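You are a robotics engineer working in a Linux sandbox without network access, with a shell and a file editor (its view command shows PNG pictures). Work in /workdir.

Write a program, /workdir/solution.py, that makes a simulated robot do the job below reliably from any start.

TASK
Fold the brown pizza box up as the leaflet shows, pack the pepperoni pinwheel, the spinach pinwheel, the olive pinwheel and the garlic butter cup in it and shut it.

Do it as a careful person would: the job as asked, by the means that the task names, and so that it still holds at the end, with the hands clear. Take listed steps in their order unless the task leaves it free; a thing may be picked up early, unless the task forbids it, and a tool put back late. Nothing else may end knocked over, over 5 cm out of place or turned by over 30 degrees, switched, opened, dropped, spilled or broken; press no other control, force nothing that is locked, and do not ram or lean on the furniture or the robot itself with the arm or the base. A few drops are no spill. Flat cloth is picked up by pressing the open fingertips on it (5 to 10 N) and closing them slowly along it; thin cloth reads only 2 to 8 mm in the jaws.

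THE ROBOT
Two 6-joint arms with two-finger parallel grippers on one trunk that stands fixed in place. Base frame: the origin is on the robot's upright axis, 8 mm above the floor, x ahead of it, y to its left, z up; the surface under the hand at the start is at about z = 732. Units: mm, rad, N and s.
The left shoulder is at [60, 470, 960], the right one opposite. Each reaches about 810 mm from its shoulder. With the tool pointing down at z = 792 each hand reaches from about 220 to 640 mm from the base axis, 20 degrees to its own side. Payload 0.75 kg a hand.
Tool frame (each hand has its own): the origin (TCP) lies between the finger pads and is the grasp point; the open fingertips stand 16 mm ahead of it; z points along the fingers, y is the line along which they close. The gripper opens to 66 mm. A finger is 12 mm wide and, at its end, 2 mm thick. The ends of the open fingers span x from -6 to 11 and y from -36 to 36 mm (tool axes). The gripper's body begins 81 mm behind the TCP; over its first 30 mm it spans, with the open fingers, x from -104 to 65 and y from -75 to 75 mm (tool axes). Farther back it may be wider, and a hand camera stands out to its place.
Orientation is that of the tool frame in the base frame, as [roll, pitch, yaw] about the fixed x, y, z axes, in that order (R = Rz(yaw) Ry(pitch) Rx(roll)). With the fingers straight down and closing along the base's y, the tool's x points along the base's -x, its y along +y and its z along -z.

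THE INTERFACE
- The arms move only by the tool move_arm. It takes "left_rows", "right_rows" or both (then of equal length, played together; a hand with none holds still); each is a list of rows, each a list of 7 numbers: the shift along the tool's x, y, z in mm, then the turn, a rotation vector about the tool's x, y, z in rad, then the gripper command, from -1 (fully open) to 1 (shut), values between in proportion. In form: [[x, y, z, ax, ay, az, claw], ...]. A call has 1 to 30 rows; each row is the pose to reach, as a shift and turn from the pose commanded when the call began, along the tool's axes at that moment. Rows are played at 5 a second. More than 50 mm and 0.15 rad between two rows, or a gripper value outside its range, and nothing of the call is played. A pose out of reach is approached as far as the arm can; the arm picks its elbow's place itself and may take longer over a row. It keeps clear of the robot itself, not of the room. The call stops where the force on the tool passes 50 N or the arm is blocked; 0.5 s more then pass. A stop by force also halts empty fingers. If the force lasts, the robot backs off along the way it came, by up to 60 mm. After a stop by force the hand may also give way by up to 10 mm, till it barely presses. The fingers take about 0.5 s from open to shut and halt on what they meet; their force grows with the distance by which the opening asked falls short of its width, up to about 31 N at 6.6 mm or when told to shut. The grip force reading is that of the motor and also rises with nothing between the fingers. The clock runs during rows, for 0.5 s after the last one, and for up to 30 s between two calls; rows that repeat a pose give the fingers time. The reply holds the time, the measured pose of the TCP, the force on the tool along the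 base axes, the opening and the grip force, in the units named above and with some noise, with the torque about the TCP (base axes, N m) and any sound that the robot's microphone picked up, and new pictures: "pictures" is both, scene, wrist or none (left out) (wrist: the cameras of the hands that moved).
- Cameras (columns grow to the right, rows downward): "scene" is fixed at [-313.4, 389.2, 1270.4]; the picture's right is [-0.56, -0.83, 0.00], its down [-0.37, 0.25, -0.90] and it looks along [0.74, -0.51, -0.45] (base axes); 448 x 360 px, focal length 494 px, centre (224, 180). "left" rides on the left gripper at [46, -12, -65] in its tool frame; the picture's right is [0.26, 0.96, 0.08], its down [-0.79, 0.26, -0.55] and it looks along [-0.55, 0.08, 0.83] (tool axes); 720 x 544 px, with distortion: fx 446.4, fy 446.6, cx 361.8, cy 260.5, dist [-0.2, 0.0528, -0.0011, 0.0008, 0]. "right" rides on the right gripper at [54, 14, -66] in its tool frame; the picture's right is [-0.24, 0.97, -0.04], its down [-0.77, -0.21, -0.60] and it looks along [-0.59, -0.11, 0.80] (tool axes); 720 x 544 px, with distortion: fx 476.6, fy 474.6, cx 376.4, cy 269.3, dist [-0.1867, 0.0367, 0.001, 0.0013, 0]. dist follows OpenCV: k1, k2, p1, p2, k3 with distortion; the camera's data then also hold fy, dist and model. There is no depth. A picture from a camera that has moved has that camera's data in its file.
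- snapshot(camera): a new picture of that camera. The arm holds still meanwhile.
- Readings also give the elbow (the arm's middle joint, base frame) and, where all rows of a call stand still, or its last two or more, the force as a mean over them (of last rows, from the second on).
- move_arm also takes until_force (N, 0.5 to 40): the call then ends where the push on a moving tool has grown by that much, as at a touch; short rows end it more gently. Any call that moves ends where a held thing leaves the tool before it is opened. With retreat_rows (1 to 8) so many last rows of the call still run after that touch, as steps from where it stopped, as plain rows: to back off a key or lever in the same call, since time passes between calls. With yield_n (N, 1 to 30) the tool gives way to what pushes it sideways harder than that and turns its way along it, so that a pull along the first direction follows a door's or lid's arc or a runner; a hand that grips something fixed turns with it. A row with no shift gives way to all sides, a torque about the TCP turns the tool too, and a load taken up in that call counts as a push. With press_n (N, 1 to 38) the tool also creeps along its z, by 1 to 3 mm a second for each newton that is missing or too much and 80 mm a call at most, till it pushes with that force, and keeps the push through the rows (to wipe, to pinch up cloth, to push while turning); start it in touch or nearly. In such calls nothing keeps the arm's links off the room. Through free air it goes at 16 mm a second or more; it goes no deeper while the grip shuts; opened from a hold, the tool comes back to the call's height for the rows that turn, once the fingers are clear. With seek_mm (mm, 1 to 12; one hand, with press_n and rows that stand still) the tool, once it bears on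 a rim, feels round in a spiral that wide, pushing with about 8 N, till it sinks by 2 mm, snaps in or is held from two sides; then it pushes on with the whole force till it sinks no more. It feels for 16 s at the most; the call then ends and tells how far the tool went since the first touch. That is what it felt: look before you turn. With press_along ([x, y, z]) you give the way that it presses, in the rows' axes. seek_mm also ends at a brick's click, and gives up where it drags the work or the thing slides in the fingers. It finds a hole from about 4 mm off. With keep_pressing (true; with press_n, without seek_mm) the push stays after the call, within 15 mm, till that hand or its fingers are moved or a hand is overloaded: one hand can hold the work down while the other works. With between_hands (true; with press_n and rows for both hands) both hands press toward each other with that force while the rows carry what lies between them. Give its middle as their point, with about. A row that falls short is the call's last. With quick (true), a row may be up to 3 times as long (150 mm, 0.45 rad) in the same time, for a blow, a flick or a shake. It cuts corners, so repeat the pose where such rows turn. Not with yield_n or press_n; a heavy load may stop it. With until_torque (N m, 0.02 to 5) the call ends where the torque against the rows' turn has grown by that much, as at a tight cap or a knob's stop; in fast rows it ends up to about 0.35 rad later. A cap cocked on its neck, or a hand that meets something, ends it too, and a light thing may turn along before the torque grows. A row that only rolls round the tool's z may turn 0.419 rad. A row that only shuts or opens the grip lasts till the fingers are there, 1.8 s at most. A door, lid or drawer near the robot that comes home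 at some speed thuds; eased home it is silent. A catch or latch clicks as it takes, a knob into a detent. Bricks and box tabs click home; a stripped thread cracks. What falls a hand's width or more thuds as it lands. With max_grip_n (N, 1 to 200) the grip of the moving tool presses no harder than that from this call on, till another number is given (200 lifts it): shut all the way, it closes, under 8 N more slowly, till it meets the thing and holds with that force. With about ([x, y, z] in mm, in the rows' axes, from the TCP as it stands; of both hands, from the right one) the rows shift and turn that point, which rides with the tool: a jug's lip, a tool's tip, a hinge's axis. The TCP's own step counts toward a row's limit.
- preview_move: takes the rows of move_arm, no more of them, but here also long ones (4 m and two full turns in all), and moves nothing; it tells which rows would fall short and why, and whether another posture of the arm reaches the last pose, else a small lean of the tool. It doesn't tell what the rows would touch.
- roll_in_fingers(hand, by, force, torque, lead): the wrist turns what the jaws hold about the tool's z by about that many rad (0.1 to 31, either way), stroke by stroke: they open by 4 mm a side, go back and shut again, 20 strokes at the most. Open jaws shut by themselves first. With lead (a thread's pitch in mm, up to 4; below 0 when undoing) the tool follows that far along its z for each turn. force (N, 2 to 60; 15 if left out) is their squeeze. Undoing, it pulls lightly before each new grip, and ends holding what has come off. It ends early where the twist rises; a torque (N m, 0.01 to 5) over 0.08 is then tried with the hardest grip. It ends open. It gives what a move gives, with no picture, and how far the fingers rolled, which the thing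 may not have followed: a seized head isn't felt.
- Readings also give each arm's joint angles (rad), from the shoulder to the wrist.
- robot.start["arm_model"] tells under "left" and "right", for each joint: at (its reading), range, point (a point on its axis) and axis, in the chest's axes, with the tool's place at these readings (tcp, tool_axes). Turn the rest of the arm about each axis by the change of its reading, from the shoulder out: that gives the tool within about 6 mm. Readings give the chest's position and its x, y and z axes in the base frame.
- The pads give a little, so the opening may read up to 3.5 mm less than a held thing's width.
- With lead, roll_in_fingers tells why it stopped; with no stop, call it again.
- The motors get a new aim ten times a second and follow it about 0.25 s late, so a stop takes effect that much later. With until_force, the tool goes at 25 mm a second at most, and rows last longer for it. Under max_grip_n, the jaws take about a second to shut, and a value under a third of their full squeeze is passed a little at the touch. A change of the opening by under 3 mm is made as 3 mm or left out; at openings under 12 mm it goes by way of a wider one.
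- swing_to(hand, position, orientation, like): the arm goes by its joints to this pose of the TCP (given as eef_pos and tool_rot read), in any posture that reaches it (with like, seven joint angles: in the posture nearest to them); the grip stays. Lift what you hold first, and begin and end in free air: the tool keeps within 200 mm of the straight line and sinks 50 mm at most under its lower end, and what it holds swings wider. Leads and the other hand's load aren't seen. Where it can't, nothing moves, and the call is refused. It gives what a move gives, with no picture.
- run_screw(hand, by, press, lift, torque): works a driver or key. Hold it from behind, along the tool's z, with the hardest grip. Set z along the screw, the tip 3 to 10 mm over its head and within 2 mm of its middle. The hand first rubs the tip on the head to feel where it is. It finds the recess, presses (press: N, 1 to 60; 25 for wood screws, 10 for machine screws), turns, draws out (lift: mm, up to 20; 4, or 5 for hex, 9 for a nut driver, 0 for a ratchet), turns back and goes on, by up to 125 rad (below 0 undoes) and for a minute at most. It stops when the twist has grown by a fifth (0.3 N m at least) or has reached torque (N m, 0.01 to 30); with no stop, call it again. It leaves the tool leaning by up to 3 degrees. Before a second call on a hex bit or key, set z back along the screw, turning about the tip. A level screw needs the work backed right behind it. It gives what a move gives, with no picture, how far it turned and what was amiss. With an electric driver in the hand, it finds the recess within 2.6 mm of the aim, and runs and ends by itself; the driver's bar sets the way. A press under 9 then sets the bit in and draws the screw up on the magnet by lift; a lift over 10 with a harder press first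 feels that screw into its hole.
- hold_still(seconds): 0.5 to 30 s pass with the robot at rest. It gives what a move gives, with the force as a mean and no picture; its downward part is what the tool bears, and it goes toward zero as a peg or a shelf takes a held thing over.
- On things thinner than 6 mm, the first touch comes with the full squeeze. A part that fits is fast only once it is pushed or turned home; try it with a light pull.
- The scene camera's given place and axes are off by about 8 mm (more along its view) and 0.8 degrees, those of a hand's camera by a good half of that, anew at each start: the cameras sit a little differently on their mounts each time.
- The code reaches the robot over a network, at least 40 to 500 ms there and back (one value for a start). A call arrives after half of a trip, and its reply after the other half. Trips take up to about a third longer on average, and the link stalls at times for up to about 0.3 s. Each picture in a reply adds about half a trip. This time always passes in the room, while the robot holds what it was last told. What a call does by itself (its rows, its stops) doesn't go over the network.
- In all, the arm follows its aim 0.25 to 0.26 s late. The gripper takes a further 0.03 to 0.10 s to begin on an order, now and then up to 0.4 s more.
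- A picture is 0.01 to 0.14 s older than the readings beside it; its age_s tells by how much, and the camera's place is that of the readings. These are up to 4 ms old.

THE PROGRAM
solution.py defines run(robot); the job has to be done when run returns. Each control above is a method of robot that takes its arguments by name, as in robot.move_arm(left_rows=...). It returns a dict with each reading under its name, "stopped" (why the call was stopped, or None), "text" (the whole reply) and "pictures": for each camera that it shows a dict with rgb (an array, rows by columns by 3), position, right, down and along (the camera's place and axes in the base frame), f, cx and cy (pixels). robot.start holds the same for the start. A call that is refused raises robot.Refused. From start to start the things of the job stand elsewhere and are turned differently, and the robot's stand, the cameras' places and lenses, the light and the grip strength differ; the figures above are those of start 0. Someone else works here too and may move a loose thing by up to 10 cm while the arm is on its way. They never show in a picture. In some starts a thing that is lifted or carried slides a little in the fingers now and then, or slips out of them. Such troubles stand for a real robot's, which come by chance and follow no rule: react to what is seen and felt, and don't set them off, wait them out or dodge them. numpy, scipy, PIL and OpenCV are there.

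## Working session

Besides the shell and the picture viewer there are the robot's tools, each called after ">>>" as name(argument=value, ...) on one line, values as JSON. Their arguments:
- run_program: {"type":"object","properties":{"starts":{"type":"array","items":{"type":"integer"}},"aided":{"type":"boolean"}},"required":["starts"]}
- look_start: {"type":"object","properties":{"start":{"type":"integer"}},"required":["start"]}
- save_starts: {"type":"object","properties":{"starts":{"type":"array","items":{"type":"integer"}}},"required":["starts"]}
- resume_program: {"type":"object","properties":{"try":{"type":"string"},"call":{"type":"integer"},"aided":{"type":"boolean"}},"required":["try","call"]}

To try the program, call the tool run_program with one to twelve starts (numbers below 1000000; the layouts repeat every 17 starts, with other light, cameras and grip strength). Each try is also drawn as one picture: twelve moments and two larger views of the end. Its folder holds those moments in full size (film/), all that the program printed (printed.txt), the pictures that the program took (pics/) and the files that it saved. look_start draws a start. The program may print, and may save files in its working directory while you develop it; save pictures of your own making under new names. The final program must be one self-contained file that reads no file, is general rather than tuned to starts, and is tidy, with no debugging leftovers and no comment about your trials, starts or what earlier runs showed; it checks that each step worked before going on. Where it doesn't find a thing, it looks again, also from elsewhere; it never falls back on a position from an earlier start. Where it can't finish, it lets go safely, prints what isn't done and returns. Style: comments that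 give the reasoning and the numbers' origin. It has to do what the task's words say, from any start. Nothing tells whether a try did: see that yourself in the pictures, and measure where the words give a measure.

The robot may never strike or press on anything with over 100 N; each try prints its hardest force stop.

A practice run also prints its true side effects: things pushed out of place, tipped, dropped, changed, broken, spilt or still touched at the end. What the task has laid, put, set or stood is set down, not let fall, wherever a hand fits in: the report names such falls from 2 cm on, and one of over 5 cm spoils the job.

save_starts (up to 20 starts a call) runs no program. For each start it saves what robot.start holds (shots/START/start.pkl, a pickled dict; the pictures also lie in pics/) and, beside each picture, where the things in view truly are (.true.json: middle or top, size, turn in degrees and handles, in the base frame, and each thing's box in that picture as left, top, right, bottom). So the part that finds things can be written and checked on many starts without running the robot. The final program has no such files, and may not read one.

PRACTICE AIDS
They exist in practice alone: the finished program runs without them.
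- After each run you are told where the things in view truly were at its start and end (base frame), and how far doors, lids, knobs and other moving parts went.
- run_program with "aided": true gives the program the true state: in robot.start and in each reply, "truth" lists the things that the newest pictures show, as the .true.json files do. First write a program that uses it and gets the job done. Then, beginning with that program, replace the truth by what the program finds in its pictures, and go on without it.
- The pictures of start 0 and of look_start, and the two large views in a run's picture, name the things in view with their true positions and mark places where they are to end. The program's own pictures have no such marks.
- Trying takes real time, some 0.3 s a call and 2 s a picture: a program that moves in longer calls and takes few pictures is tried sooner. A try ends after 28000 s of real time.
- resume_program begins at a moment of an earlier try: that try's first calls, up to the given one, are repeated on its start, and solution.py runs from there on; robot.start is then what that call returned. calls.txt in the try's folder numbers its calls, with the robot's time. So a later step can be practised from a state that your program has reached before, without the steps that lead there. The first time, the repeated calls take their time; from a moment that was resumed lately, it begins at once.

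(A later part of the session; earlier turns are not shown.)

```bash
            self.box = search(views, self.box, (160, 300), 32)
            if self.survey_blank(350):
                return
            views = self.surveys.pop()[1]
        raise Failed("no flat box is seen with its lid toward the right hand")

    def look(self, arms, creases=None, reach=14, views=()):
        """Brings the box up to date from where these hands are or, if that is not conclusive, from above.

        `creases` gives the range of each crease whose angle is not known.
        """
        held = any(arm.push.any() for arm in self.arms)
        views = [*views, *(self.cameras[arm].look() for arm in arms)]
        box = fit_box(views, self.box, creases or {}, 3 if held else reach)
        if box is None:
            self.look_from_above(creases)
        else:
            self.box = box

    def look_from_above(self, creases=None):
        free = [arm for arm in self.arms if not arm.push.any()]
        views, box = [], None
        for roll in (0, 70, -70):
            for arm in free:
                views += self.view_from(arm, apply(self.box.pose, (0, 90 * arm.side - 60, 0)), roll)
            box = fit_box(views, self.box, creases or {}, 130 if len(free) == 2 else 14)
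            if box is not None:
                break
        self.play(*(self.away(arm) for arm in free))
        if box is None:
            raise Failed("the box cannot be made out")
        self.box = box


E
cat > src/75_fold.py <<'E'
# --------------------------------------------------------------------------- folding

SET = 0.6  # a crease held for 8 s keeps this share of its angle; under about 13 degrees it keeps none
LIFTED = 9  # from this angle on, a fingertip fits under a panel's edge


class Folder(Station):
    """Slides, holds and folds the box."""

    outward = 0

    def hold(self, arm, x, y, lean=32, force=18, brace=0 * X):
        """Presses the box on the table with both fingertips, which keep it from turning."""
        behind = Y * arm.side
        spot = tip_at((x, y, HALF_CARD + 5 * sin(lean)), leaning(behind, lean, -behind))
        self.play(self.over(arm, self.box.pose @ spot))
        self.look(self.arms)
        pose = self.box.pose @ spot
        way = self.over(arm, pose).line(shift(12 * Z) @ pose).line(pose, 30).stay(2, push=-force * Z)
        self.play(way.stay(1, push=self.box.pose[:3, :3] @ brace - force * Z))

    def end_contact(self, arm, clearance=0):
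        """The tool pose, in the box's frame, with a fingertip on the table against this arm's end of the box."""
        name, edge, wall, lean = ("front", INNER_EDGE, FRONT, 30) if arm is self.left else ("flap", FLAP_EDGE, FLAP, 7)
        y = abs(edge) if self.box.angles[name] < 45 else abs(wall) + HALF_CARD
        return tip_at((15, arm.side * (y + clearance), -1), leaning(arm.side * Y, lean, -X), arm.side * OPEN / 2)

    def slide(self, arms, move, spin):
        begin = self.box.pose
        beside = {arm: begin @ self.end_contact(arm, 10) for arm in arms}
        self.play(*(self.over(arm, beside[arm]).line(shift(12 * Z) @ beside[arm]).line(beside[arm], 30)
                    .stay(2, push=-6 * Z) for arm in arms))
        rows = int((norm(move) + 6 * abs(spin)) / 8) + 2
        path = [frame(turn(Z, spin * part) @ begin[:3, :3], begin[:3, 3] + move * part)
                for part in np.linspace(0, 1, rows)]
        ways = []
        for arm in arms:
            contact = self.end_contact(arm)
            drag = 4 * unit(((path[-1] - begin) @ contact)[:3, 3])
            way = Way(arm).through([begin @ self.end_contact(arm, gap) for gap in (7, 4, 2, 0)])
            grip = -5 * arm.side * begin[:3, 1] - 5 * Z
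            ways.append(way.stay(3, push=grip).stay(1, push=grip + drag).through([pose @ contact for pose in path]))
        self.play(*ways)
        self.box.pose = path[-1]
        self.play(*(Way(arm).line(path[-1] @ self.end_contact(arm, 10), 30, push=-2 * Z).by(80 * Z, push=0 * Z)
                    for arm in arms))

    def move_box(self, x, y, yaw):
        """Slides the box to a place between the fingertips of both hands."""
        for _ in range(10):
            begin = self.box.pose
            move, spin = vec(x, y, begin[2, 3]) - begin[:3, 3], yaw - np.degrees(rotvec(begin[:3, :3])[2])
            if abs(move[0]) < 10 and abs(move[1]) < 15 and abs(spin) < 3:
                return
            arms = self.arms
            if not self.left.reaches(shift(-15 * Y) @ begin @ self.end_contact(self.left)):
                arms, move, spin = [self.right], 70 * begin[:3, 1], 0
            self.play(*(self.over(arm, begin @ self.end_contact(arm, 10)) for arm in arms))
            self.look(arms)
            if norm(self.box.pose[:3, 3] - begin[:3, 3]) < 8:
                self.slide(arms, move, spin)
                self.look(arms, reach=32)
        raise Failed("the box does not slide to where both hands reach it")

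    def crease(self, name, along):
        """A frame on a crease: x points out along the unfolded panel, z to where it folds."""
        panel = PANELS[name]
        out = np.cross(Z, panel.axis)
        axes = np.column_stack([out, np.cross(Z, out), Z])
        return self.box.panel(panel.parent) @ frame(axes, panel.point + np.abs(panel.axis) * along)

    def scoop(self, name, along, camera_side, lean=12):
        """A function that gives the pose with the outer fingertip at (out, up) from a crease."""
        crease = self.crease(name, along)
        axes = leaning(crease[:3, 0], lean, self.box.pose[:3, :3] @ camera_side)
        side = OPEN / 2 * np.sign(axes[:, 1] @ crease[:3, 0])
        return lambda out, up: tip_at(apply(crease, (out, 0, up)), axes, side)

    def prise_up(self, arm, name, length, along, camera_side, to, force):
        """Lifts the edge of a panel that lies flat on the table, `length` from its crease."""
        self.play(self.over(arm, self.scoop(name, along, camera_side)(length, 0)))
        self.look([arm])
        crease, aside = self.crease(name, along), self.box.pose[:3, :3] @ camera_side
        axes, outward = crease[:3, :3], crease[:3, 0]

        def at(angle, lean, tilt, yaw, off=0 * X):
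            slopes = np.tan(np.radians((lean, tilt, yaw)))
            tool = pointing(slopes[1] * aside - slopes[0] * outward - Z, aside - slopes[2] * outward)
            edge = apply(crease, turn(-Y, angle) @ (length, 0, -HALF_CARD) + off)
            return tip_at(edge - 5 * tool[:, 0], tool, OPEN / 2 * np.sign(tool[:, 1] @ outward))

        corner, stepped, under = (10, 0, 14), (10, 15, 14), (16, 15, -5)
        way = self.over(arm, at(0, *corner, 7 * X)).line(at(0, *corner, (7, 0, 14)))
        self.play(way.line(at(0, *corner, 7 * X), 30).stay(2, push=-8 * Z))
        way = Way(arm).line(at(0, *corner), 15).stay(5, push=axes @ (-force, 0, -8))
        way.line(at(0, *corner, Z), 1, push=-force * outward)
        self.play(way.line(at(0, *corner, 3.7 * Z), 5, push=axes @ (-force, 0, 1)))
        self.play(Way(arm).line(at(0, *stepped, 4 * Z), 15).stay(2).line(at(0, *under, 4.5 * Z), 15))
        way = Way(arm).stay(2, push=axes @ (-8, 0, 1))
        for angle in np.linspace(np.degrees(7 / length), to, 8):
            way.line(at(angle, *under), 6 + angle / 3, push=axes @ turn(-Y, angle) @ (-8, 0, 3))
        self.play(way)

    def touching(self, name, angle, pose, hull):
        """Moves a pose along a panel's normal till a finger just touches its outer face."""
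        panel = self.box.folded({name: angle}).panel(name)
        local = apply(inverse(panel) @ pose, hull)
        pose = shift(-(local[PANELS[name].outside_by(local) < 0, 2].max() + HALF_CARD) * panel[:3, 2]) @ pose
        return pose @ shift(-max(0, self.table + 3 - apply(pose, hull)[:, 2].min()) * Z)

    def bend(self, arm, name, at, radius, to, force, most, opening=OPEN, dwell=8):
        """Pushes a panel round its crease, keeps it there till the crease has set, and lets it back."""
        axes, begin = self.crease(name, 0)[:3, :3], self.box.angles[name]
        hull = finger_hull(np.sign(at(radius, 0)[:3, 1] @ axes @ (1, 0, -1)), opening, 1)

        def pose(angle):
            return self.touching(name, angle, at(radius * cos(angle), radius * sin(angle)), hull)

        def off(angle):
            return shift(12 * unit(axes @ turn(-Y, angle) @ -Z * LEVEL)) @ pose(angle)

        way = self.over(arm, off(begin), opening, 70).line(off(begin)).stay(1)
        for angle in np.linspace(begin, to, int(abs(to - begin) / 8) + 2):
            way.line(pose(angle), 50, push=axes @ turn(-Y, angle) @ (-2 * force * max(0, 1 - angle / 60), 0, force))
        self.play(way, max_grip_n=FULL_GRIP)
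        normal, until = axes @ turn(-Y, to) @ Z, self.rig.reply["clock"] + dwell
        while self.rig.reply["clock"] < until:
            short = (apply(pose(to), TIP) - apply(arm.pose(), TIP)) @ normal
            force = np.clip(force + 0.8 * short, 0, most)
            self.play(Way(arm).stay(2, push=force * normal))
        way, rest = Way(arm), max(begin, SET * to)
        for angle in np.linspace(to, rest - 8, 5)[1:]:
            way.line(pose(angle), 60, push=0 * Z)
        self.play(way.line(off(rest - 8)).line(self.lifted(way.end, 75)))
        self.box.angles[name] = rest

    def raise_panel(self, arm, name, length, alongs, camera_side, to, most, wanted):
        force = 13
        for _ in range(7):
            if self.box.angles[name] >= wanted:
                return
            outward, views = self.crease(name, 0)[:3, 0], []
            if self.box.angles[name] < LIFTED:
                self.box.angles[name] = 0
                self.prise_up(arm, name, length, alongs[0], camera_side, 43, force)
                self.rig.wait(3)
                self.play(Way(arm).by(26 * outward, 30, push=0 * Z))
                force = min(force + 1.5, 17)
            else:
                self.bend(arm, name, self.scoop(name, alongs[1], camera_side), length - 11, to, 4, most, dwell=13)
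                views.append(self.cameras[arm].look())
                self.play(Way(arm).by(30 * Z - 45 * outward + 25 * arm.side * Y).stay(1))
                to, wanted = to + 3, wanted - 2
            self.look([arm], {name: (0, 120)}, views=views)
        raise Failed(f"the {name} does not stand up")

    def raise_side(self, name):
        side, x, place = (1, -25, FIRST_PLACE) if name == "far side" else (-1, 15, (414 + self.outward, 20, -9))
        self.move_box(*place)
        self.hold(self.right, x, -12, brace=6 * side * X)
        self.raise_panel(self.left, name, SIDE_EDGE - SIDE, (45, 82), -Y, 147, 24, 83)

    def fold_ear(self, arm, name):
        behind, opening = self.box.pose[:3, 1] * arm.side, 32

        def at(out, up):
            crease = self.crease(name, np.sign(PANELS[name].corners[0, 0]) * (SIDE + 14))
            outside = unit(crease[:3, :3] @ (up, 0, -out))
            axes = leaning((outside + 0.5 * behind) * LEVEL, 14, -behind)
            return tip_at(apply(crease, (out, 0, up)), axes, -opening / 2 * np.sign(axes[:, 1] @ crease[:3, 2]))

        for to in (140, 143, 146):
            self.bend(arm, name, at, 45, to, 1, 2, opening)
            self.look([arm], {name: (-15, 120)})
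            if self.box.angles[name] > 72:
                return
        raise Failed(f"the {name} does not stay folded")

    def fold_ears(self, end):
        arm = self.left if end == "front" else self.right
        self.move_box(*TRAY_PLACE)
        self.play(self.away(arm))
        self.hold(self.other(arm), 0, -30 if end == "front" else 20, force=12)
        for name in (f"far {end} ear", f"near {end} ear"):
            if self.box.angles[name] < 72:
                self.fold_ear(arm, name)

    def raise_front(self):
        arm = self.left
        self.move_box(*TRAY_PLACE)
        self.play(self.away(arm))
        self.hold(self.right, 0, -19)
        self.prise_up(arm, "front", INNER_EDGE - FRONT, 0, -X, 20, 10)
        at, inward = self.scoop("front", 0, -X, 38), -self.box.pose[:3, 1]
        way = Way(arm).line(at(98 * cos(32), 98 * sin(32)), 30, push=inward).stay(2).line(at(32, 24), 40).stay(2)
        self.play(way.line(at(18, 36), 40, push=3 * inward).line(at(HALF_CARD, 40), 40, push=5 * inward))
        self.rig.wait(8)
        self.play(Way(arm).line(at(60, 60), 70, push=0 * Z).line(at(140, 80)))
        self.look([arm], {"front": (0, 90)})
        if self.box.angles["front"] < 35:
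            raise Failed("the front wall does not stay up")

    def right_sides(self):
        for name in ("far side", "near side"):
            at = self.scoop(name, 74, -Y, 0)
            self.play(self.over(self.left, at(20, 60), height=110))
            self.bend(self.left, name, at, 38, 94, 2, 3, dwell=1)

    def roll_over(self):
        self.right_sides()
        arm, crease = self.left, self.crease("front", 0)
        inward = -crease[:3, 0]

        def at(out, up, opening=46, lean=15):
            axes = leaning(-inward, lean, -self.box.pose[:3, 0])
            return tip_at(apply(crease, (out, 0, up)), axes, opening / 2 * np.sign(axes[:, 1] @ inward))

        way = self.over(arm, at(100, 70), 46, 115).line(at(100, 70)).stay(1)
        for angle in (50, 60, 70, 80, 90):
            way.line(at(88 * cos(angle), 88 * sin(angle)), 50)
        self.play(way, max_grip_n=FULL_GRIP)
        way = Way(arm)
        for angle in (60, 40, 20, 0, -20, -40):
            out, up = -7 - 36 * cos(angle) + HALF_CARD * sin(angle), 51 + 36 * sin(angle) + HALF_CARD * cos(angle)
            lean = np.interp(angle, (-50, 0), (0, 15))
            opening = (2 - out) / cos(lean) if angle < 0 else 46
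            way.line(at(out, up, opening, lean), 25, opening, -3 * cos(angle) * Z)
        self.play(way)
        self.play(Way(self.right).stay(2, push=0 * Z).by(65 * Z - 20 * Y).by(-50 * Y))
        self.rig.heard = ""
        self.play(Way(arm).line(at(-27, 3, 30, -7), 20, 30, -5 * Z).stay(10))
        self.play(Way(arm).stay(1, push=0 * Z).line(at(-3.5, 6, 0, -5), 15, 0).stay(5))
        for _ in range(3):
            way = Way(arm).stay(1, opening=16, push=0 * Z).line(at(-11.5, 20, 16, 0), 30).stay(1)
            self.play(way.stay(1, opening=0).stay(2), max_grip_n=FULL_GRIP)
            self.play(Way(arm).stay(3).by(-14 * Z, 8, push=-8 * Z).stay(3), max_grip_n=9)
            if "click" in self.rig.heard:
                break
        self.play(Way(arm).stay(2, push=0 * Z).stay(2, opening=40).by(80 * Z), max_grip_n=FULL_GRIP)
        self.box.angles.update({name: 90 for name in PANELS if name.endswith(("side", "front ear", "front", "top", "inner"))})
        pose = self.box.pose @ tip_at((0, FRONT - 5, 53), pointing(-Z, -Y))
        self.play(self.over(arm, pose, 40).line(pose, 30).stay(3, push=-16 * Z).stay(8))
        self.play(Way(arm).stay(3, push=0 * Z).by(40 * Z))
        self.look_from_above()
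        if "click" not in self.rig.heard:
            raise Failed("the tabs do not click into their slots")

    def raise_back(self, dwell):
        """Lifts the lid by its far end till the back wall stands, and lets it back half way."""
        arm, flat = self.right, self.box.angles["flap"] < 45
        length = BACK - FLAP_EDGE if flat else BACK - FLAP + HALF_CARD
        self.hold(self.left, 0, 0, brace=-6 * Y)
        self.prise_up(arm, "back", length, 0, -X, np.degrees((16 if flat else 28) / length), 9)
        at = self.scoop("back", 0, -X, 38)
        way = Way(arm).line(at((length - 6) * cos(13), (length - 6) * sin(13)), 30, push=0 * Z).stay(2)
        for angle in range(18, 99, 8):
            way.line(at(208 * cos(angle), 208 * sin(angle)), 70 if angle > 18 else 40)
        self.play(way.line(at(-45, 200), 50))
        self.rig.wait(dwell)
        self.box.angles.update(back=85, lid=22)
        self.look([arm], {"back": (0, 93)})
        if self.box.angles["back"] < 70:
            raise Failed("the back wall does not come up")
        way = Way(arm)
        for angle in (85, 70, 55):
            way.line(at(208 * cos(angle), 208 * sin(angle)))
        self.play(way)
        return at

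    def crease_back(self):
        arm = self.right
        self.move_box(*LID_PLACE)
        self.raise_back(1)
        way = Way(arm)
        for angle in np.linspace(55, 0, 8):
            lean = angle / 4 - 4
            at = self.scoop("back", 0, -X, lean)
            way.line(at(225 * cos(angle) + OPEN * cos(lean), 225 * sin(angle) - OPEN * sin(lean) + 2), 70)
        self.play(way.stay(2, push=-4 * Z))
        self.rig.wait(15)
        self.box.angles.update(back=0, lid=0)
        self.play(Way(arm).stay(2, push=0 * Z).by(80 * Z))

    def fold_wing(self, name):
        side, x, place = (1, -25, LID_PLACE) if name == "far wing" else (-1, 15, (400 + self.outward, 175, 0))
        self.move_box(*place)
        self.hold(self.left, x, -192, lean=26, brace=6 * side * X)
        self.raise_panel(self.right, name, WING_EDGE - WING, (-262, -298), Y, 150, 14, 85)

    def fold_flap(self):
        self.move_box(400 + self.outward, 175, 0)
        self.play(self.away(self.right))
        self.hold(self.left, 10, -184, lean=28, brace=-6 * Y)
        self.raise_panel(self.right, "flap", FLAP - FLAP_EDGE, (0, -50), -X, 160, 14, 90)

    def open_lid(self):
        self.move_box(*PACK_PLACE)
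        at = self.raise_back(8)
        self.play(Way(self.right).line(at(212 * cos(40), 212 * sin(40))).line(at(300 * cos(36), 300 * sin(36))))
        self.box.angles.update(back=36, lid=9)
        self.play(self.away(self.left))
        self.look_from_above({"back": (12, 60)})

    def shut(self):
        arm, crease = self.right, self.crease("back", 0)
        back, lid = self.box.angles["back"], self.box.angles["lid"]

        def guide(y, up):
            return self.box.pose @ tip_at((0, FRONT + y + 5, up), leaning(Y, 32, -Y))

        def at(back, lid, along):
            point = apply(self.box.folded({"back": back, "lid": lid}).panel("lid"), (0, LID - along, -HALF_CARD - 1))
            return tip_at(point, leaning(crease[:3, 0], np.interp(back + lid, (95, 130), (50, 28)), -X))

        self.play(self.over(self.left, guide(8, 40)).line(guide(8, 40), 40).line(guide(2, 40), 30))
        behind = shift(25 * crease[:3, 0] + 10 * Z) @ at(back - 6, lid, 215)
        self.play(self.away(arm, shift(20 * crease[:3, 0] + 50 * Z) @ behind).line(behind, opening=0).stay(2),
                  max_grip_n=FULL_GRIP)
        way, nearest = Way(arm).line(at(back - 6, lid, 190)), np.interp(lid, (15, 40), (60, 10))
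        for part in np.linspace(0, 1, 8):
            angles = back + (90 - back) * part, lid + 16 * part
            way.line(at(*angles, np.interp(sum(angles), (45, 70, 82, 102), (165, 150, 130, nearest))), 40)
        for angle in np.linspace(lid + 16, 70, 4)[1:]:
            way.line(at(90, angle, angle + 30), 40)
        self.box.angles.update(back=90, lid=70)
        self.play(way.stay(2).line(at(90, 77, 100), 20))
        self.play(Way(self.left).line(guide(8, 42)).line(guide(8, 63)).stay(1).line(guide(-16, 63), 20))
        self.play(Way(arm).line(at(90, 82, 100), 20))
        self.play(Way(self.left).line(guide(12, 63)).line(guide(10, 40)).line(guide(2, 40), 30))
        self.box.angles.update({name: 90 for name in PANELS if not name.endswith(("floor", "tab"))})
        self.play(Way(arm).line(at(90, 90, 102), 20).stay(3, push=3 * Y - 5 * Z).stay(5).stay(3, push=3 * Y - 10 * Z))
        self.rig.wait(15)
        self.play(self.away(self.left))
        self.play(Way(arm).stay(3, push=0 * Z).by(30 * Z, 10))
        self.rig.wait(10)
        self.look_from_above({"lid": (30, 96)})
        if min(self.box.angles["back"], self.box.angles["lid"]) < 84:
            raise Failed("the lid does not stay shut")


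FIRST_PLACE, TRAY_PLACE, LID_PLACE, PACK_PLACE = (375, 105, 0), (392, 0, 0), (370, 140, 0), (394, 70, 0)

E
cat > src/80_pack.py <<'E'
# --------------------------------------------------------------------------- carrying the food

PIECES = 4
GENTLE_GRIP = 2
GRIP_HEIGHT = 14


class Packer(Folder):
    """Finds the food, takes it out of the way and packs it."""

    food = ()

    def search_food(self, enough, views=()):
        """Looks over the table from one place after another till what is found is enough."""
        views = list(views)
        for arm, x, y, roll in [(self.left, x, y, roll) for roll in (0, 70) for y in (120, 330) for x in (320, 540)] \
                + [(self.right, x, -120, 0) for x in (320, 540)]:
            found = find_food(views, self.box) if views else []
            if enough(found):
                return found
            self.play(self.away(self.other(arm)))
            views += self.view_from(arm, vec(x, y, self.table), roll)
        found = find_food(views, self.box)
        if not enough(found):
            raise Failed("not all the food is to be seen")
        return found

    def find_piece(self, arm, index):
        """Brings one piece's place up to date: from where the hand is, else from higher up, else from all round."""
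        foot, others = self.food[index], self.others(index)

        def unclaimed(found):
            return [seen for seen in found if all(norm(seen - other) > 30 for other in others)]

        views = [self.cameras[arm].look()]
        found = find_food(views, self.box)
        if not any(norm(seen - foot) < 25 for seen in found):
            found = self.search_food(unclaimed, views + self.view_from(arm, foot, 0, 120, 400))
        self.food[index] = min(unclaimed(found), key=lambda seen: norm(seen - foot))

    def others(self, index):
        return self.food[:index] + self.food[index + 1:]

    def room(self, pose, index):
        """How far the open fingers keep from the other pieces and from the walls, up to what is ample."""
        points = apply(pose, np.vstack([finger_hull(side, OPEN) for side in (1, -1)]))
        low = points[points[:, 2] < self.table + 30]
        gaps = [norm((low - other) * LEVEL).min() - FOOD_RADIUS for other in self.others(index)]
        for name in ("far side", "near side", "front", "inner", "far back ear", "near back ear"):
            if self.box.angles[name] > 45:
                local = apply(inverse(self.box.panel(name)), points)
                heights = local[PANELS[name].outside_by(local) < 3, 2]
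                if len(heights):
                    gaps.append(max(heights.min(), -heights.max()) - HALF_CARD)
        return min(gaps + [5])

    def grasps(self, arm, index):
        """Tool poses that take a piece by its sides: those with room first, and of these the most upright."""
        point, found = self.food[index] + GRIP_HEIGHT * Z, []
        inward = unit((arm.points[0] - point) * LEVEL)
        for lean in (0, 8, -8, 16, -16, 24, 30):
            for yaw in (0, 25, -25, 50, -50, 75, -75):
                back = turn(Z, yaw) @ inward
                axes = leaning(back, lean, back)
                pose = frame(axes, point - axes @ vec(3, 0, 6))
                if clear_of_bench(pose) and all(arm.reaches(shift(up * Z - 12 * inward) @ pose) for up in (0, 60)):
                    found.append(pose)
        return sorted(found, key=lambda pose: -self.room(pose, index))

    def route(self, grasp, place):
        """The poses from a grasp to its place: just over the other food, and higher only at the walls."""
        low, high = 32 * Z, 64 * Z
        move, spin = place[:3, 3] - grasp[:3, 3], rotvec(place[:3, :3] @ grasp[:3, :3].T)
        if self.box.angles["front"] > 45:
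            for part in np.linspace(0, 1, 50):
                pose = frame(rot(spin * part) @ grasp[:3, :3], grasp[:3, 3] + move * part)
                if PANELS["floor"].outside_by(apply(inverse(self.box.pose), pose[:3, 3])) < 65:
                    return [shift(low) @ grasp, shift(low) @ pose, shift(high) @ pose, shift(high) @ place, place]
        return [shift(low) @ grasp, shift(low) @ place, place]

    def plan_carry(self, arm, index, targets):
        """A grasp, the route from it and the first free target that it can be taken to; or None."""
        source, grasps = self.food[index], self.grasps(arm, index)
        for target in targets:
            if any(norm(target - other) < 2 * FOOD_RADIUS for other in self.others(index)):
                continue
            before, after = (np.degrees(np.arctan2(*(p - arm.points[0])[1::-1])) for p in (source, target))
            for grasp in grasps:
                places = [shift(target - source - Z) @ hinge(source, Z, after - before + extra) @ grasp
                          for extra in (0, 15, -15, 30, -30, 45, -45, 60, -60)]
                for place in sorted(filter(clear_of_bench, places), key=lambda pose: -self.room(pose, index)):
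                    with suppress(Failed):
                        route, way = self.route(grasp, place), Way(arm).swing(grasp)
                        first = len(way.steps)
                        for pose in route:
                            way.line(pose, 300)
                        if min(step[4] for step in way.steps[first:]) > 0.2:  # a straight wrist would spin round
                            return grasp, route, target
        return None

    def carry(self, arm, grasp, route):
        """Takes a piece along a route and sets it down. If it slips out, the hand ends above that spot."""
        self.play(Way(arm).line(shift(60 * Z) @ grasp, 30).line(shift(25 * Z) @ grasp, 60).line(grasp, 40))
        with suppress_stop(self.rig):
            self.play(Way(arm).stay(1, opening=0).stay(4), max_grip_n=GENTLE_GRIP)
        width, route, stops = arm.gap, list(route), 0
        while route and arm.gap > max(35, width - 8):
            level = abs(route[0][2, 3] - Way(arm).end[2, 3]) < 15
            try:
                self.play(Way(arm).line(route[0], 150 if level else 45))
                route.pop(0)
            except Failed:
                stops += 1
                self.rig.anchor()
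                self.rig.wait(2)
                if stops > 3:
                    raise
        way = Way(arm).stay(1, opening=OPEN).stay(2)
        self.play(way.line(self.lifted(way.end, 70)))

    def bring(self, index, targets):
        """Takes a piece to one of these places; what only the right hand reaches is first put between the hands."""
        between = [vec(x, y, self.table) for y in (20, 70, 120, 250) for x in (370, 450)]
        between = [p for p in between if apply(inverse(self.box.pose), p)[1] > FRONT + 70
                   and all(norm(p - other) > 76 for other in self.others(index))]
        for _ in range(10):
            source = self.food[index]
            if any(norm((source - target) * LEVEL) < 10 for target in targets):
                return
            arm, plan = self.left, self.plan_carry(self.left, index, targets)
            if plan is None:
                arm, plan = self.right, self.plan_carry(self.right, index, between)
            if plan is None:
                raise Failed("a piece lies where neither hand can take it")
            grasp, route, target = plan
            self.play(self.away(self.other(arm)))
            self.play(self.over(arm, grasp, height=65))
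            self.find_piece(arm, index)
            moved = self.food[index] - source
            if norm(moved) < 8 and norm((Way(arm).end - grasp)[:2, 3]) < 5:
                self.carry(arm, shift(moved) @ grasp, [shift(moved) @ route[0]] + route[1:])
                self.food[index] = apply(Way(arm).end, TIP) * LEVEL + target[2] * Z
                self.find_piece(arm, index)
        raise Failed("a piece does not stay in the hand")

    def clear_table(self):
        self.food = self.search_food(lambda found: len(found) >= PIECES, () if self.food else self.surveys[0][1])[:PIECES]
        self.food.sort(key=lambda foot: -foot[1])
        for index in range(PIECES):
            self.bring(index, [vec(x, y, self.table) for y in (395, 478) for x in (570, 490, 410)])
        self.play(*(self.away(arm) for arm in self.arms), max_grip_n=FULL_GRIP)

    def pack(self):
        self.food.sort(key=lambda foot: foot[1])
        for index in range(PIECES):
            self.bring(index, apply(self.box.pose, [(x, y, HALF_CARD) for y in (-41, 29) for x in (35, -35)]))
        self.look_from_above()


@contextmanager
def suppress_stop(rig):
    try:
        yield
    except Failed:
        rig.anchor()


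E
cat > src/90_run.py <<'E'
# --------------------------------------------------------------------------- the job

class Job(Packer):
    def begin(self):
        self.find_blank()
        self.outward = max(0, self.box.pose[0, 3] - 412)

    def centre_blank(self):
        self.move_box(*FIRST_PLACE)
        if not self.survey_blank(310):
            self.surveys.pop()
            raise Failed("the views of the blank do not agree")
        self.play(*(self.away(arm) for arm in self.arms))

    def steps(self):
        """What is to be done, in the leaflet's order: its name, how, and the creases that it moves."""
        def ears(end):
            return [f"far {end} ear", f"near {end} ear"]

        return [
            ("finding the box", self.begin, []),
            ("putting the food aside", self.clear_table, []),
            ("bringing the blank between the hands", self.centre_blank, []),
            ("raising the far side", lambda: self.raise_side("far side"), ["far side"]),
            ("raising the near side", lambda: self.raise_side("near side"), ["near side"]),
            ("folding in the front ears", lambda: self.fold_ears("front"), ears("front")),
            ("folding in the back ears", lambda: self.fold_ears("back"), ears("back")),
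            ("raising the front wall", self.raise_front, ["front"]),
            ("rolling the inner wall over", self.roll_over, ["front", "top", "inner"]),
            ("folding up the back wall", self.crease_back, ["back"]),
            ("folding in the far wing", lambda: self.fold_wing("far wing"), ["far wing"]),
            ("folding in the near wing", lambda: self.fold_wing("near wing"), ["near wing"]),
            ("folding in the flap", self.fold_flap, ["flap"]),
            ("raising the lid", self.open_lid, ["back"]),
            ("packing the food", self.pack, []),
            ("shutting the lid", self.shut, ["back", "lid"]),
        ]

    def attempt(self, action, creases):
        for _ in range(2):
            try:
                return action()
            except Failed:
                self.let_go()
                self.look_from_above({name: (0, 120) for name in creases})
        return action()


def run(robot):
    job = Job(robot)
    steps = job.steps()
    for index, (_, action, creases) in enumerate(steps):
        try:
            job.attempt(action, creases)
        except Failed as trouble:
            job.let_go()
            print(f"Stopped: {trouble}. Not done: {', '.join(name for name, _, _ in steps[index:])}.")
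            return
    print("The box is folded, packed and shut.")
E
sed -i '1i from contextlib import contextmanager, suppress\n' src/10_geom.py
cat > dev/dev.py <<'E'
import os,sys,traceback,base64,inspect,time
KEYS='begin clear centre fside nside fears bears front roll back fwing nwing flap open pack shut'.split()
def who(k=2,n=2): return '<'.join(f'{f.function}:{f.lineno}' for f in inspect.stack(0)[k:k+n])
_fit_box,_find_food=fit_box,find_food
def dump(views,**k):
    s=J; pickle.dump(dict(views=[(v.pic,v.pose,v.blind>0,v.camera.arm.name) for v in views],tpose=s.spy.tb and s.E@s.spy.tb.pose,tang=s.spy.tb and s.spy.tb.angles,seen=s.spy.tb and s.spy.tb.seen,T=s.spy.T,E=s.E,**k),open(f'w{s.spy.n+BASE:04d}_{k["tag"]}.pkl','wb'))
def fit_box(views,box,creases,reach):
    b=_fit_box(views,box,creases,reach); s=J; t=s.spy.tb
    dump(views,tag='box',pose0=box.pose,ang0=box.angles,creases=creases,reach=reach)
    if b is None: s.spy.say(f'L FAIL {who(3)}'); return b
    sup=np.concatenate([Outline(v,b).support() for v in views]); o=f'L {who(3,1)} n{len(sup)} {sup.mean():.2f}'
    if t:
        d=inverse(s.E@t.pose)@b.pose; o+=f' e{np.r_[d[:2,3],np.degrees(rotvec(d[:3,:3])[2])]}'
        o+=''.join(f' {AB.get(k,k)}:{a:.0f}/{t.angles[k]:.0f}' for k,a in b.angles.items() if k in creases or k in t.seen and abs(a-t.angles[k])>4)
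        print(f'[{s.spy.n+BASE}]',o)
    else: print(f'[{s.spy.n+BASE}]',o,b.pose[:2,3].round(),''.join(f' {AB.get(k,k)}:{b.angles[k]:.0f}' for k in creases))
    return b
def find_food(views,box):
    F=_find_food(views,box); s=J; dump(views[-3:],tag='food',pose0=box.pose,ang0=box.angles)
    T={k[:3]:apply(s.E,t['centre']) for k,t in s.spy.T.items() if 'pinw' in k or 'cup' in k}
    print(f'[{s.spy.n+BASE}] FOOD {len(views)}v',*[f'{f[:2].round()}'+(lambda k:f'{k}{(f-T[k])[:2]}' if k else '')(min(T,key=lambda k:norm(T[k]-f),default=None)) for f in F]); return F
_view=HandCamera.view
def view(self,pic): v=_view(self,pic); v.pic=pic; return v
HandCamera.view=view
class Dev(Job):
    """Logging and checkpoints."""
    def __init__(s,robot):
        global J; J=s
        s.spy=robot if type(robot).__name__=='MR' else Spy(robot)
        if not all(h in s.spy.start['pictures'] for h in HANDS):
            s.spy.start=dict(s.spy.start,pictures={h:s.spy.snapshot(camera=h)['pictures'][h] for h in HANDS})
        super().__init__(s.spy); s.E=np.eye(4); s.play=s.lplay
    def lplay(s,*ways,**k):
        try: s.rig.play(*ways,**k)
        finally:
            F=inverse(s.box.pose)
            s.spy.say(f'P {who(2,1)} '+' '.join(f"{a.name[0]}{apply(F@a.pose(),TIP).round()} d{apply(F@a.pose(),TIP)-apply(F@a.pose(a.aim),TIP)} F{np.array(s.rig.reply[a.name+'_force']).round()} g{a.gap:.0f}/{s.rig.reply[a.name+'_grasp_force']:.1f}" for a in (w.arm for w in ways)))
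    def survey_blank(s,h):
        ok=super().survey_blank(h)
        if s.spy.tb: s.E=s.box.pose@inverse(s.spy.tb.pose)
        print('SURVEY',ok,s.box.pose[:3,3],s.spy.tb and (s.box.pose-s.spy.tb.pose)[:3,3],*[a.offsets*1000 for a in s.arms]); return ok
    def let_go(s):
        e=sys.exc_info(); print('TROUBLE',s.spy.n+BASE,e[1],[(f.name,f.lineno) for f in traceback.extract_tb(e[2])][:5])
        if NORETRY: raise RuntimeError
        super().let_go()
    def state(s): return dict(cal={a.name:(a.offsets,inverse(c.reported_mount)@c.mount,a.command,a.aim,a.heading,a.trim,a.push,a.opening) for a,c in s.cameras.items()},box=(s.box.pose,s.box.angles),other={k:getattr(s,k) for k in ('E','food','outward')})
    def restore(s,st):
        for a,c in s.cameras.items(): a.offsets,m,a.command,a.aim,a.heading,a.trim,a.push,a.opening=st['cal'][a.name]; c.mount=c.reported_mount@m
        s.box=Box(st['box'][0]).folded(st['box'][1]); s.__dict__.update(st['other'])
def run(robot):
    try:
        j=Dev(robot); S=dict(zip(KEYS,j.steps()))
        if STATE: j.restore(pickle.loads(base64.b64decode(STATE)))
        for st in STEPS:
            print('STEP',st,'call',j.spy.n+BASE)
            if st in S: j.attempt(*S[st][1:])
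            else: globals()[st](j)
            j.spy.snapshot(camera='scene'); j.rig.wait(.5); j.spy.say('DONE '+st)
            pickle.dump((j.spy.n+BASE,j.state()),open(f'after_{st}.pkl','wb'))
        j.spy.say('END')
    except Exception: print('CRASH',traceback.format_exc()[-1500:])
    print(' '*3500)
E
cat > mk <<'E'
#!/usr/bin/env python3
"""./mk step,from-to,... [run_prefix after_step] [-n] : builds the dev solution.py (optionally for resume_program); -n = no retries"""
import sys,glob,pickle,base64,ast,os,re
os.chdir('/workdir'); nr='-n' in sys.argv; A=[a for a in sys.argv if a!='-n']
src=''.join(open(f).read() for f in sorted(glob.glob('src/*.py'))+['dev/dbg.py','dev/dev.py','dev/exp.py'])
K=re.search(r"KEYS='(.*?)'",src)[1].split(); steps=[]
for a in A[1].split(','): steps+=K if a=='all' else K[K.index(a.split('-')[0]):K.index(a.split('-')[1])+1] if '-' in a else [a]
base,state=0,None
if len(A)>2:
    d=glob.glob(f'runs/{A[2]}*')[0]; base,st=pickle.load(open(f'{d}/after_{A[3]}.pkl','rb')); state=base64.b64encode(pickle.dumps(st)); print('resume',d,base)
src+=f"\nBASE={base}\nSTATE={state!r}\nSTEPS={steps}\nNORETRY={nr}\n"
ast.parse(src); open('solution.py','w').write(src)
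E
python3 - <<'E'
p='/workdir/dev/dbg.py'; s=open(p).read()
s=s.replace("s.tb=None; s.last","s.tb=None; s.T={}; s.last").replace("s.truth=o['truth']","s.truth=o['truth']; s.T.update({t['name']:t for t in s.truth})")
s=s.replace("print('   #',s.n,odd)","print('   #',s.n+BASE,odd)").replace("{s.n} {s.last","{s.n+BASE} {s.last")
open(p,'w').write(s)
p='/workdir/mock'; s=open(p).read()
a=s.index('    def look(s'); b=s.index('    def mplay')
s=s[:a]+'''    def let_go(s): raise
    def survey_blank(s,h): return Job.survey_blank(s,h)
    def find_piece(s,*a): pass
    def search_food(s,*a): return [vec(x,y,s.table) for x,y in FOOD]
    def prise_up(s,arm,name,*a): super().prise_up(arm,name,*a); s.box.angles[name]=48 if name=='front' else 5 if name=='back' else 20
'''+s[b:]
s=s.replace("    mock=1; n=0;","    mock=1; n=0; Refused=KeyError;")
s=s.replace("a.gap=max(st[6],0);","a.gap=max(st[6],50*(inspect.stack(0)[1].function=='carry'));").replace("        s.rows+=n+4\n","        s.rows+=n+4; s.rig.reply=dict(s.rig.reply,clock=s.rig.reply['clock']+99); s.rig.heard+='click'\n").replace("inspect.stack()[1:3]","inspect.stack(0)[1:3]")
s=s.replace("if bad or touch: print","if bad or touch and '-t' in sys.argv: print")
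s=s[:s.index('j=M(MR())')]+'''fit_box=lambda v,b,*a:b; calibrate=lambda *a:0; borne_out=lambda *a,**k:True; HandCamera.look=lambda s:type('V',(),dict(camera=s))
FOOD=[(299,-93),(568,-145),(553,-27),(377,-7)]
j=M(MR()); j.play=j.rig.play=j.mplay; j.rig.wait=lambda *a,**k:0; j.rows=0; S=dict(zip(KEYS,j.steps())); j.surveys=[(0,[])]
if STATE:
    j.restore(pickle.loads(base64.b64decode(STATE)))
    for a in j.cameras: a.q=a.aim; a.gap=a.opening
else:
    j.box=Box(frame(turn(Z,1),(431,-347,735))); j.outward=float(sys.argv[1]) if sys.argv[1:2] and sys.argv[1][0]!='-' else 0
for st in STEPS:
    if st=='begin': continue
    print(st)
    try: S[st][1]() if st in S else globals()[st](j)
    except Failed as e: print('  FAILED',e,[(f.name,f.lineno) for f in traceback.extract_tb(sys.exc_info()[2])[1:-1]]); break
print('seconds',j.rows/5)
'''
open(p,'w').write(s)
E
./mk all && time ./mock
```

```text
clear
   bring:1443 clear_table:1456 {'leaf': -15.85}
   carry:1409 bring:1447 {'leaf': -48.77}
   carry:1411 bring:1447 {'leaf': -48.77}
   carry:1416 bring:1447 {'leaf': -44.5}
   carry:1416 bring:1447 {'leaf': -27.6}
   carry:1416 bring:1447 {'wrist': 0.22}
   carry:1425 bring:1447 {'wrist': 0.22}
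   bring:1443 clear_table:1456 {'leaf': -24.39}
   carry:1409 bring:1447 {'leaf': -59.39}
   carry:1411 bring:1447 {'leaf': -59.39}
   carry:1416 bring:1447 {'leaf': -55.94}
   carry:1416 bring:1447 {'leaf': -37.53}
centre
   view_from:909 survey_blank:919 {'wrist': 0.19}
   survey_blank:916 survey_blank:18 {'wrist': 0.17}
fside
   bend:1089 raise_panel:1114 {'hands': 26.67} l:fFE l:fS
   bend:1094 raise_panel:1114 {'hands': 26.67}
   bend:1098 raise_panel:1114 {'hands': 26.67}
nside
   prise_up:1058 prise_up:21 {'roll': 2.88}
   prise_up:1061 prise_up:21 {'roll': 2.88} l:nS
   prise_up:1062 prise_up:21 {'roll': 2.86} l:nS
   bend:1089 raise_panel:1114 {'hands': 21.53} l:nFE l:nS
   bend:1094 raise_panel:1114 {'hands': 21.53}
   bend:1098 raise_panel:1114 {'hands': 21.53}
fears
bears
   bend:1089 fold_ear:1137 {'hands': 27.24} r:fBE
   bend:1094 fold_ear:1137 {'hands': 27.24}
   bend:1098 fold_ear:1137 {'hands': 27.24}
   bend:1089 fold_ear:1137 {'hands': 27.24} r:nBE
   bend:1094 fold_ear:1137 {'hands': 27.24}
   bend:1098 fold_ear:1137 {'hands': 27.24}
front
   raise_front:1160 <module>:51 {'box': 7.19} l:far tab l:front l:inner l:top
roll
   bend:1089 right_sides:1171 {'hands': 22.67} l:fS
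   bend:1094 right_sides:1171 {'hands': 22.67} l:fS
   bend:1098 right_sides:1171 {'hands': 22.67} l:fS
   bend:1089 right_sides:1171 {'hands': 22.67} l:nS
   bend:1094 right_sides:1171 {'hands': 22.67} l:nS
   bend:1098 right_sides:1171 {'hands': 22.67} l:nS
   roll_over:1193 <module>:51 {'hands': 24.77}
back
fwing
   prise_up:1058 prise_up:21 {'leaf': 4.0} l:lid
   prise_up:1061 prise_up:21 {'leaf': 4.0} l:lid r:fW
nwing
  FAILED the right hand cannot reach [ 292. -103.  854.] [('<lambda>', 1505), ('fold_wing', 1252), ('raise_panel', 1109), ('prise_up', 21), ('prise_up', 1057), ('over', 888), ('swing', 242)]
seconds 790.0
real	1m4.183s
user	1m3.670s
sys	0m0.201s
```

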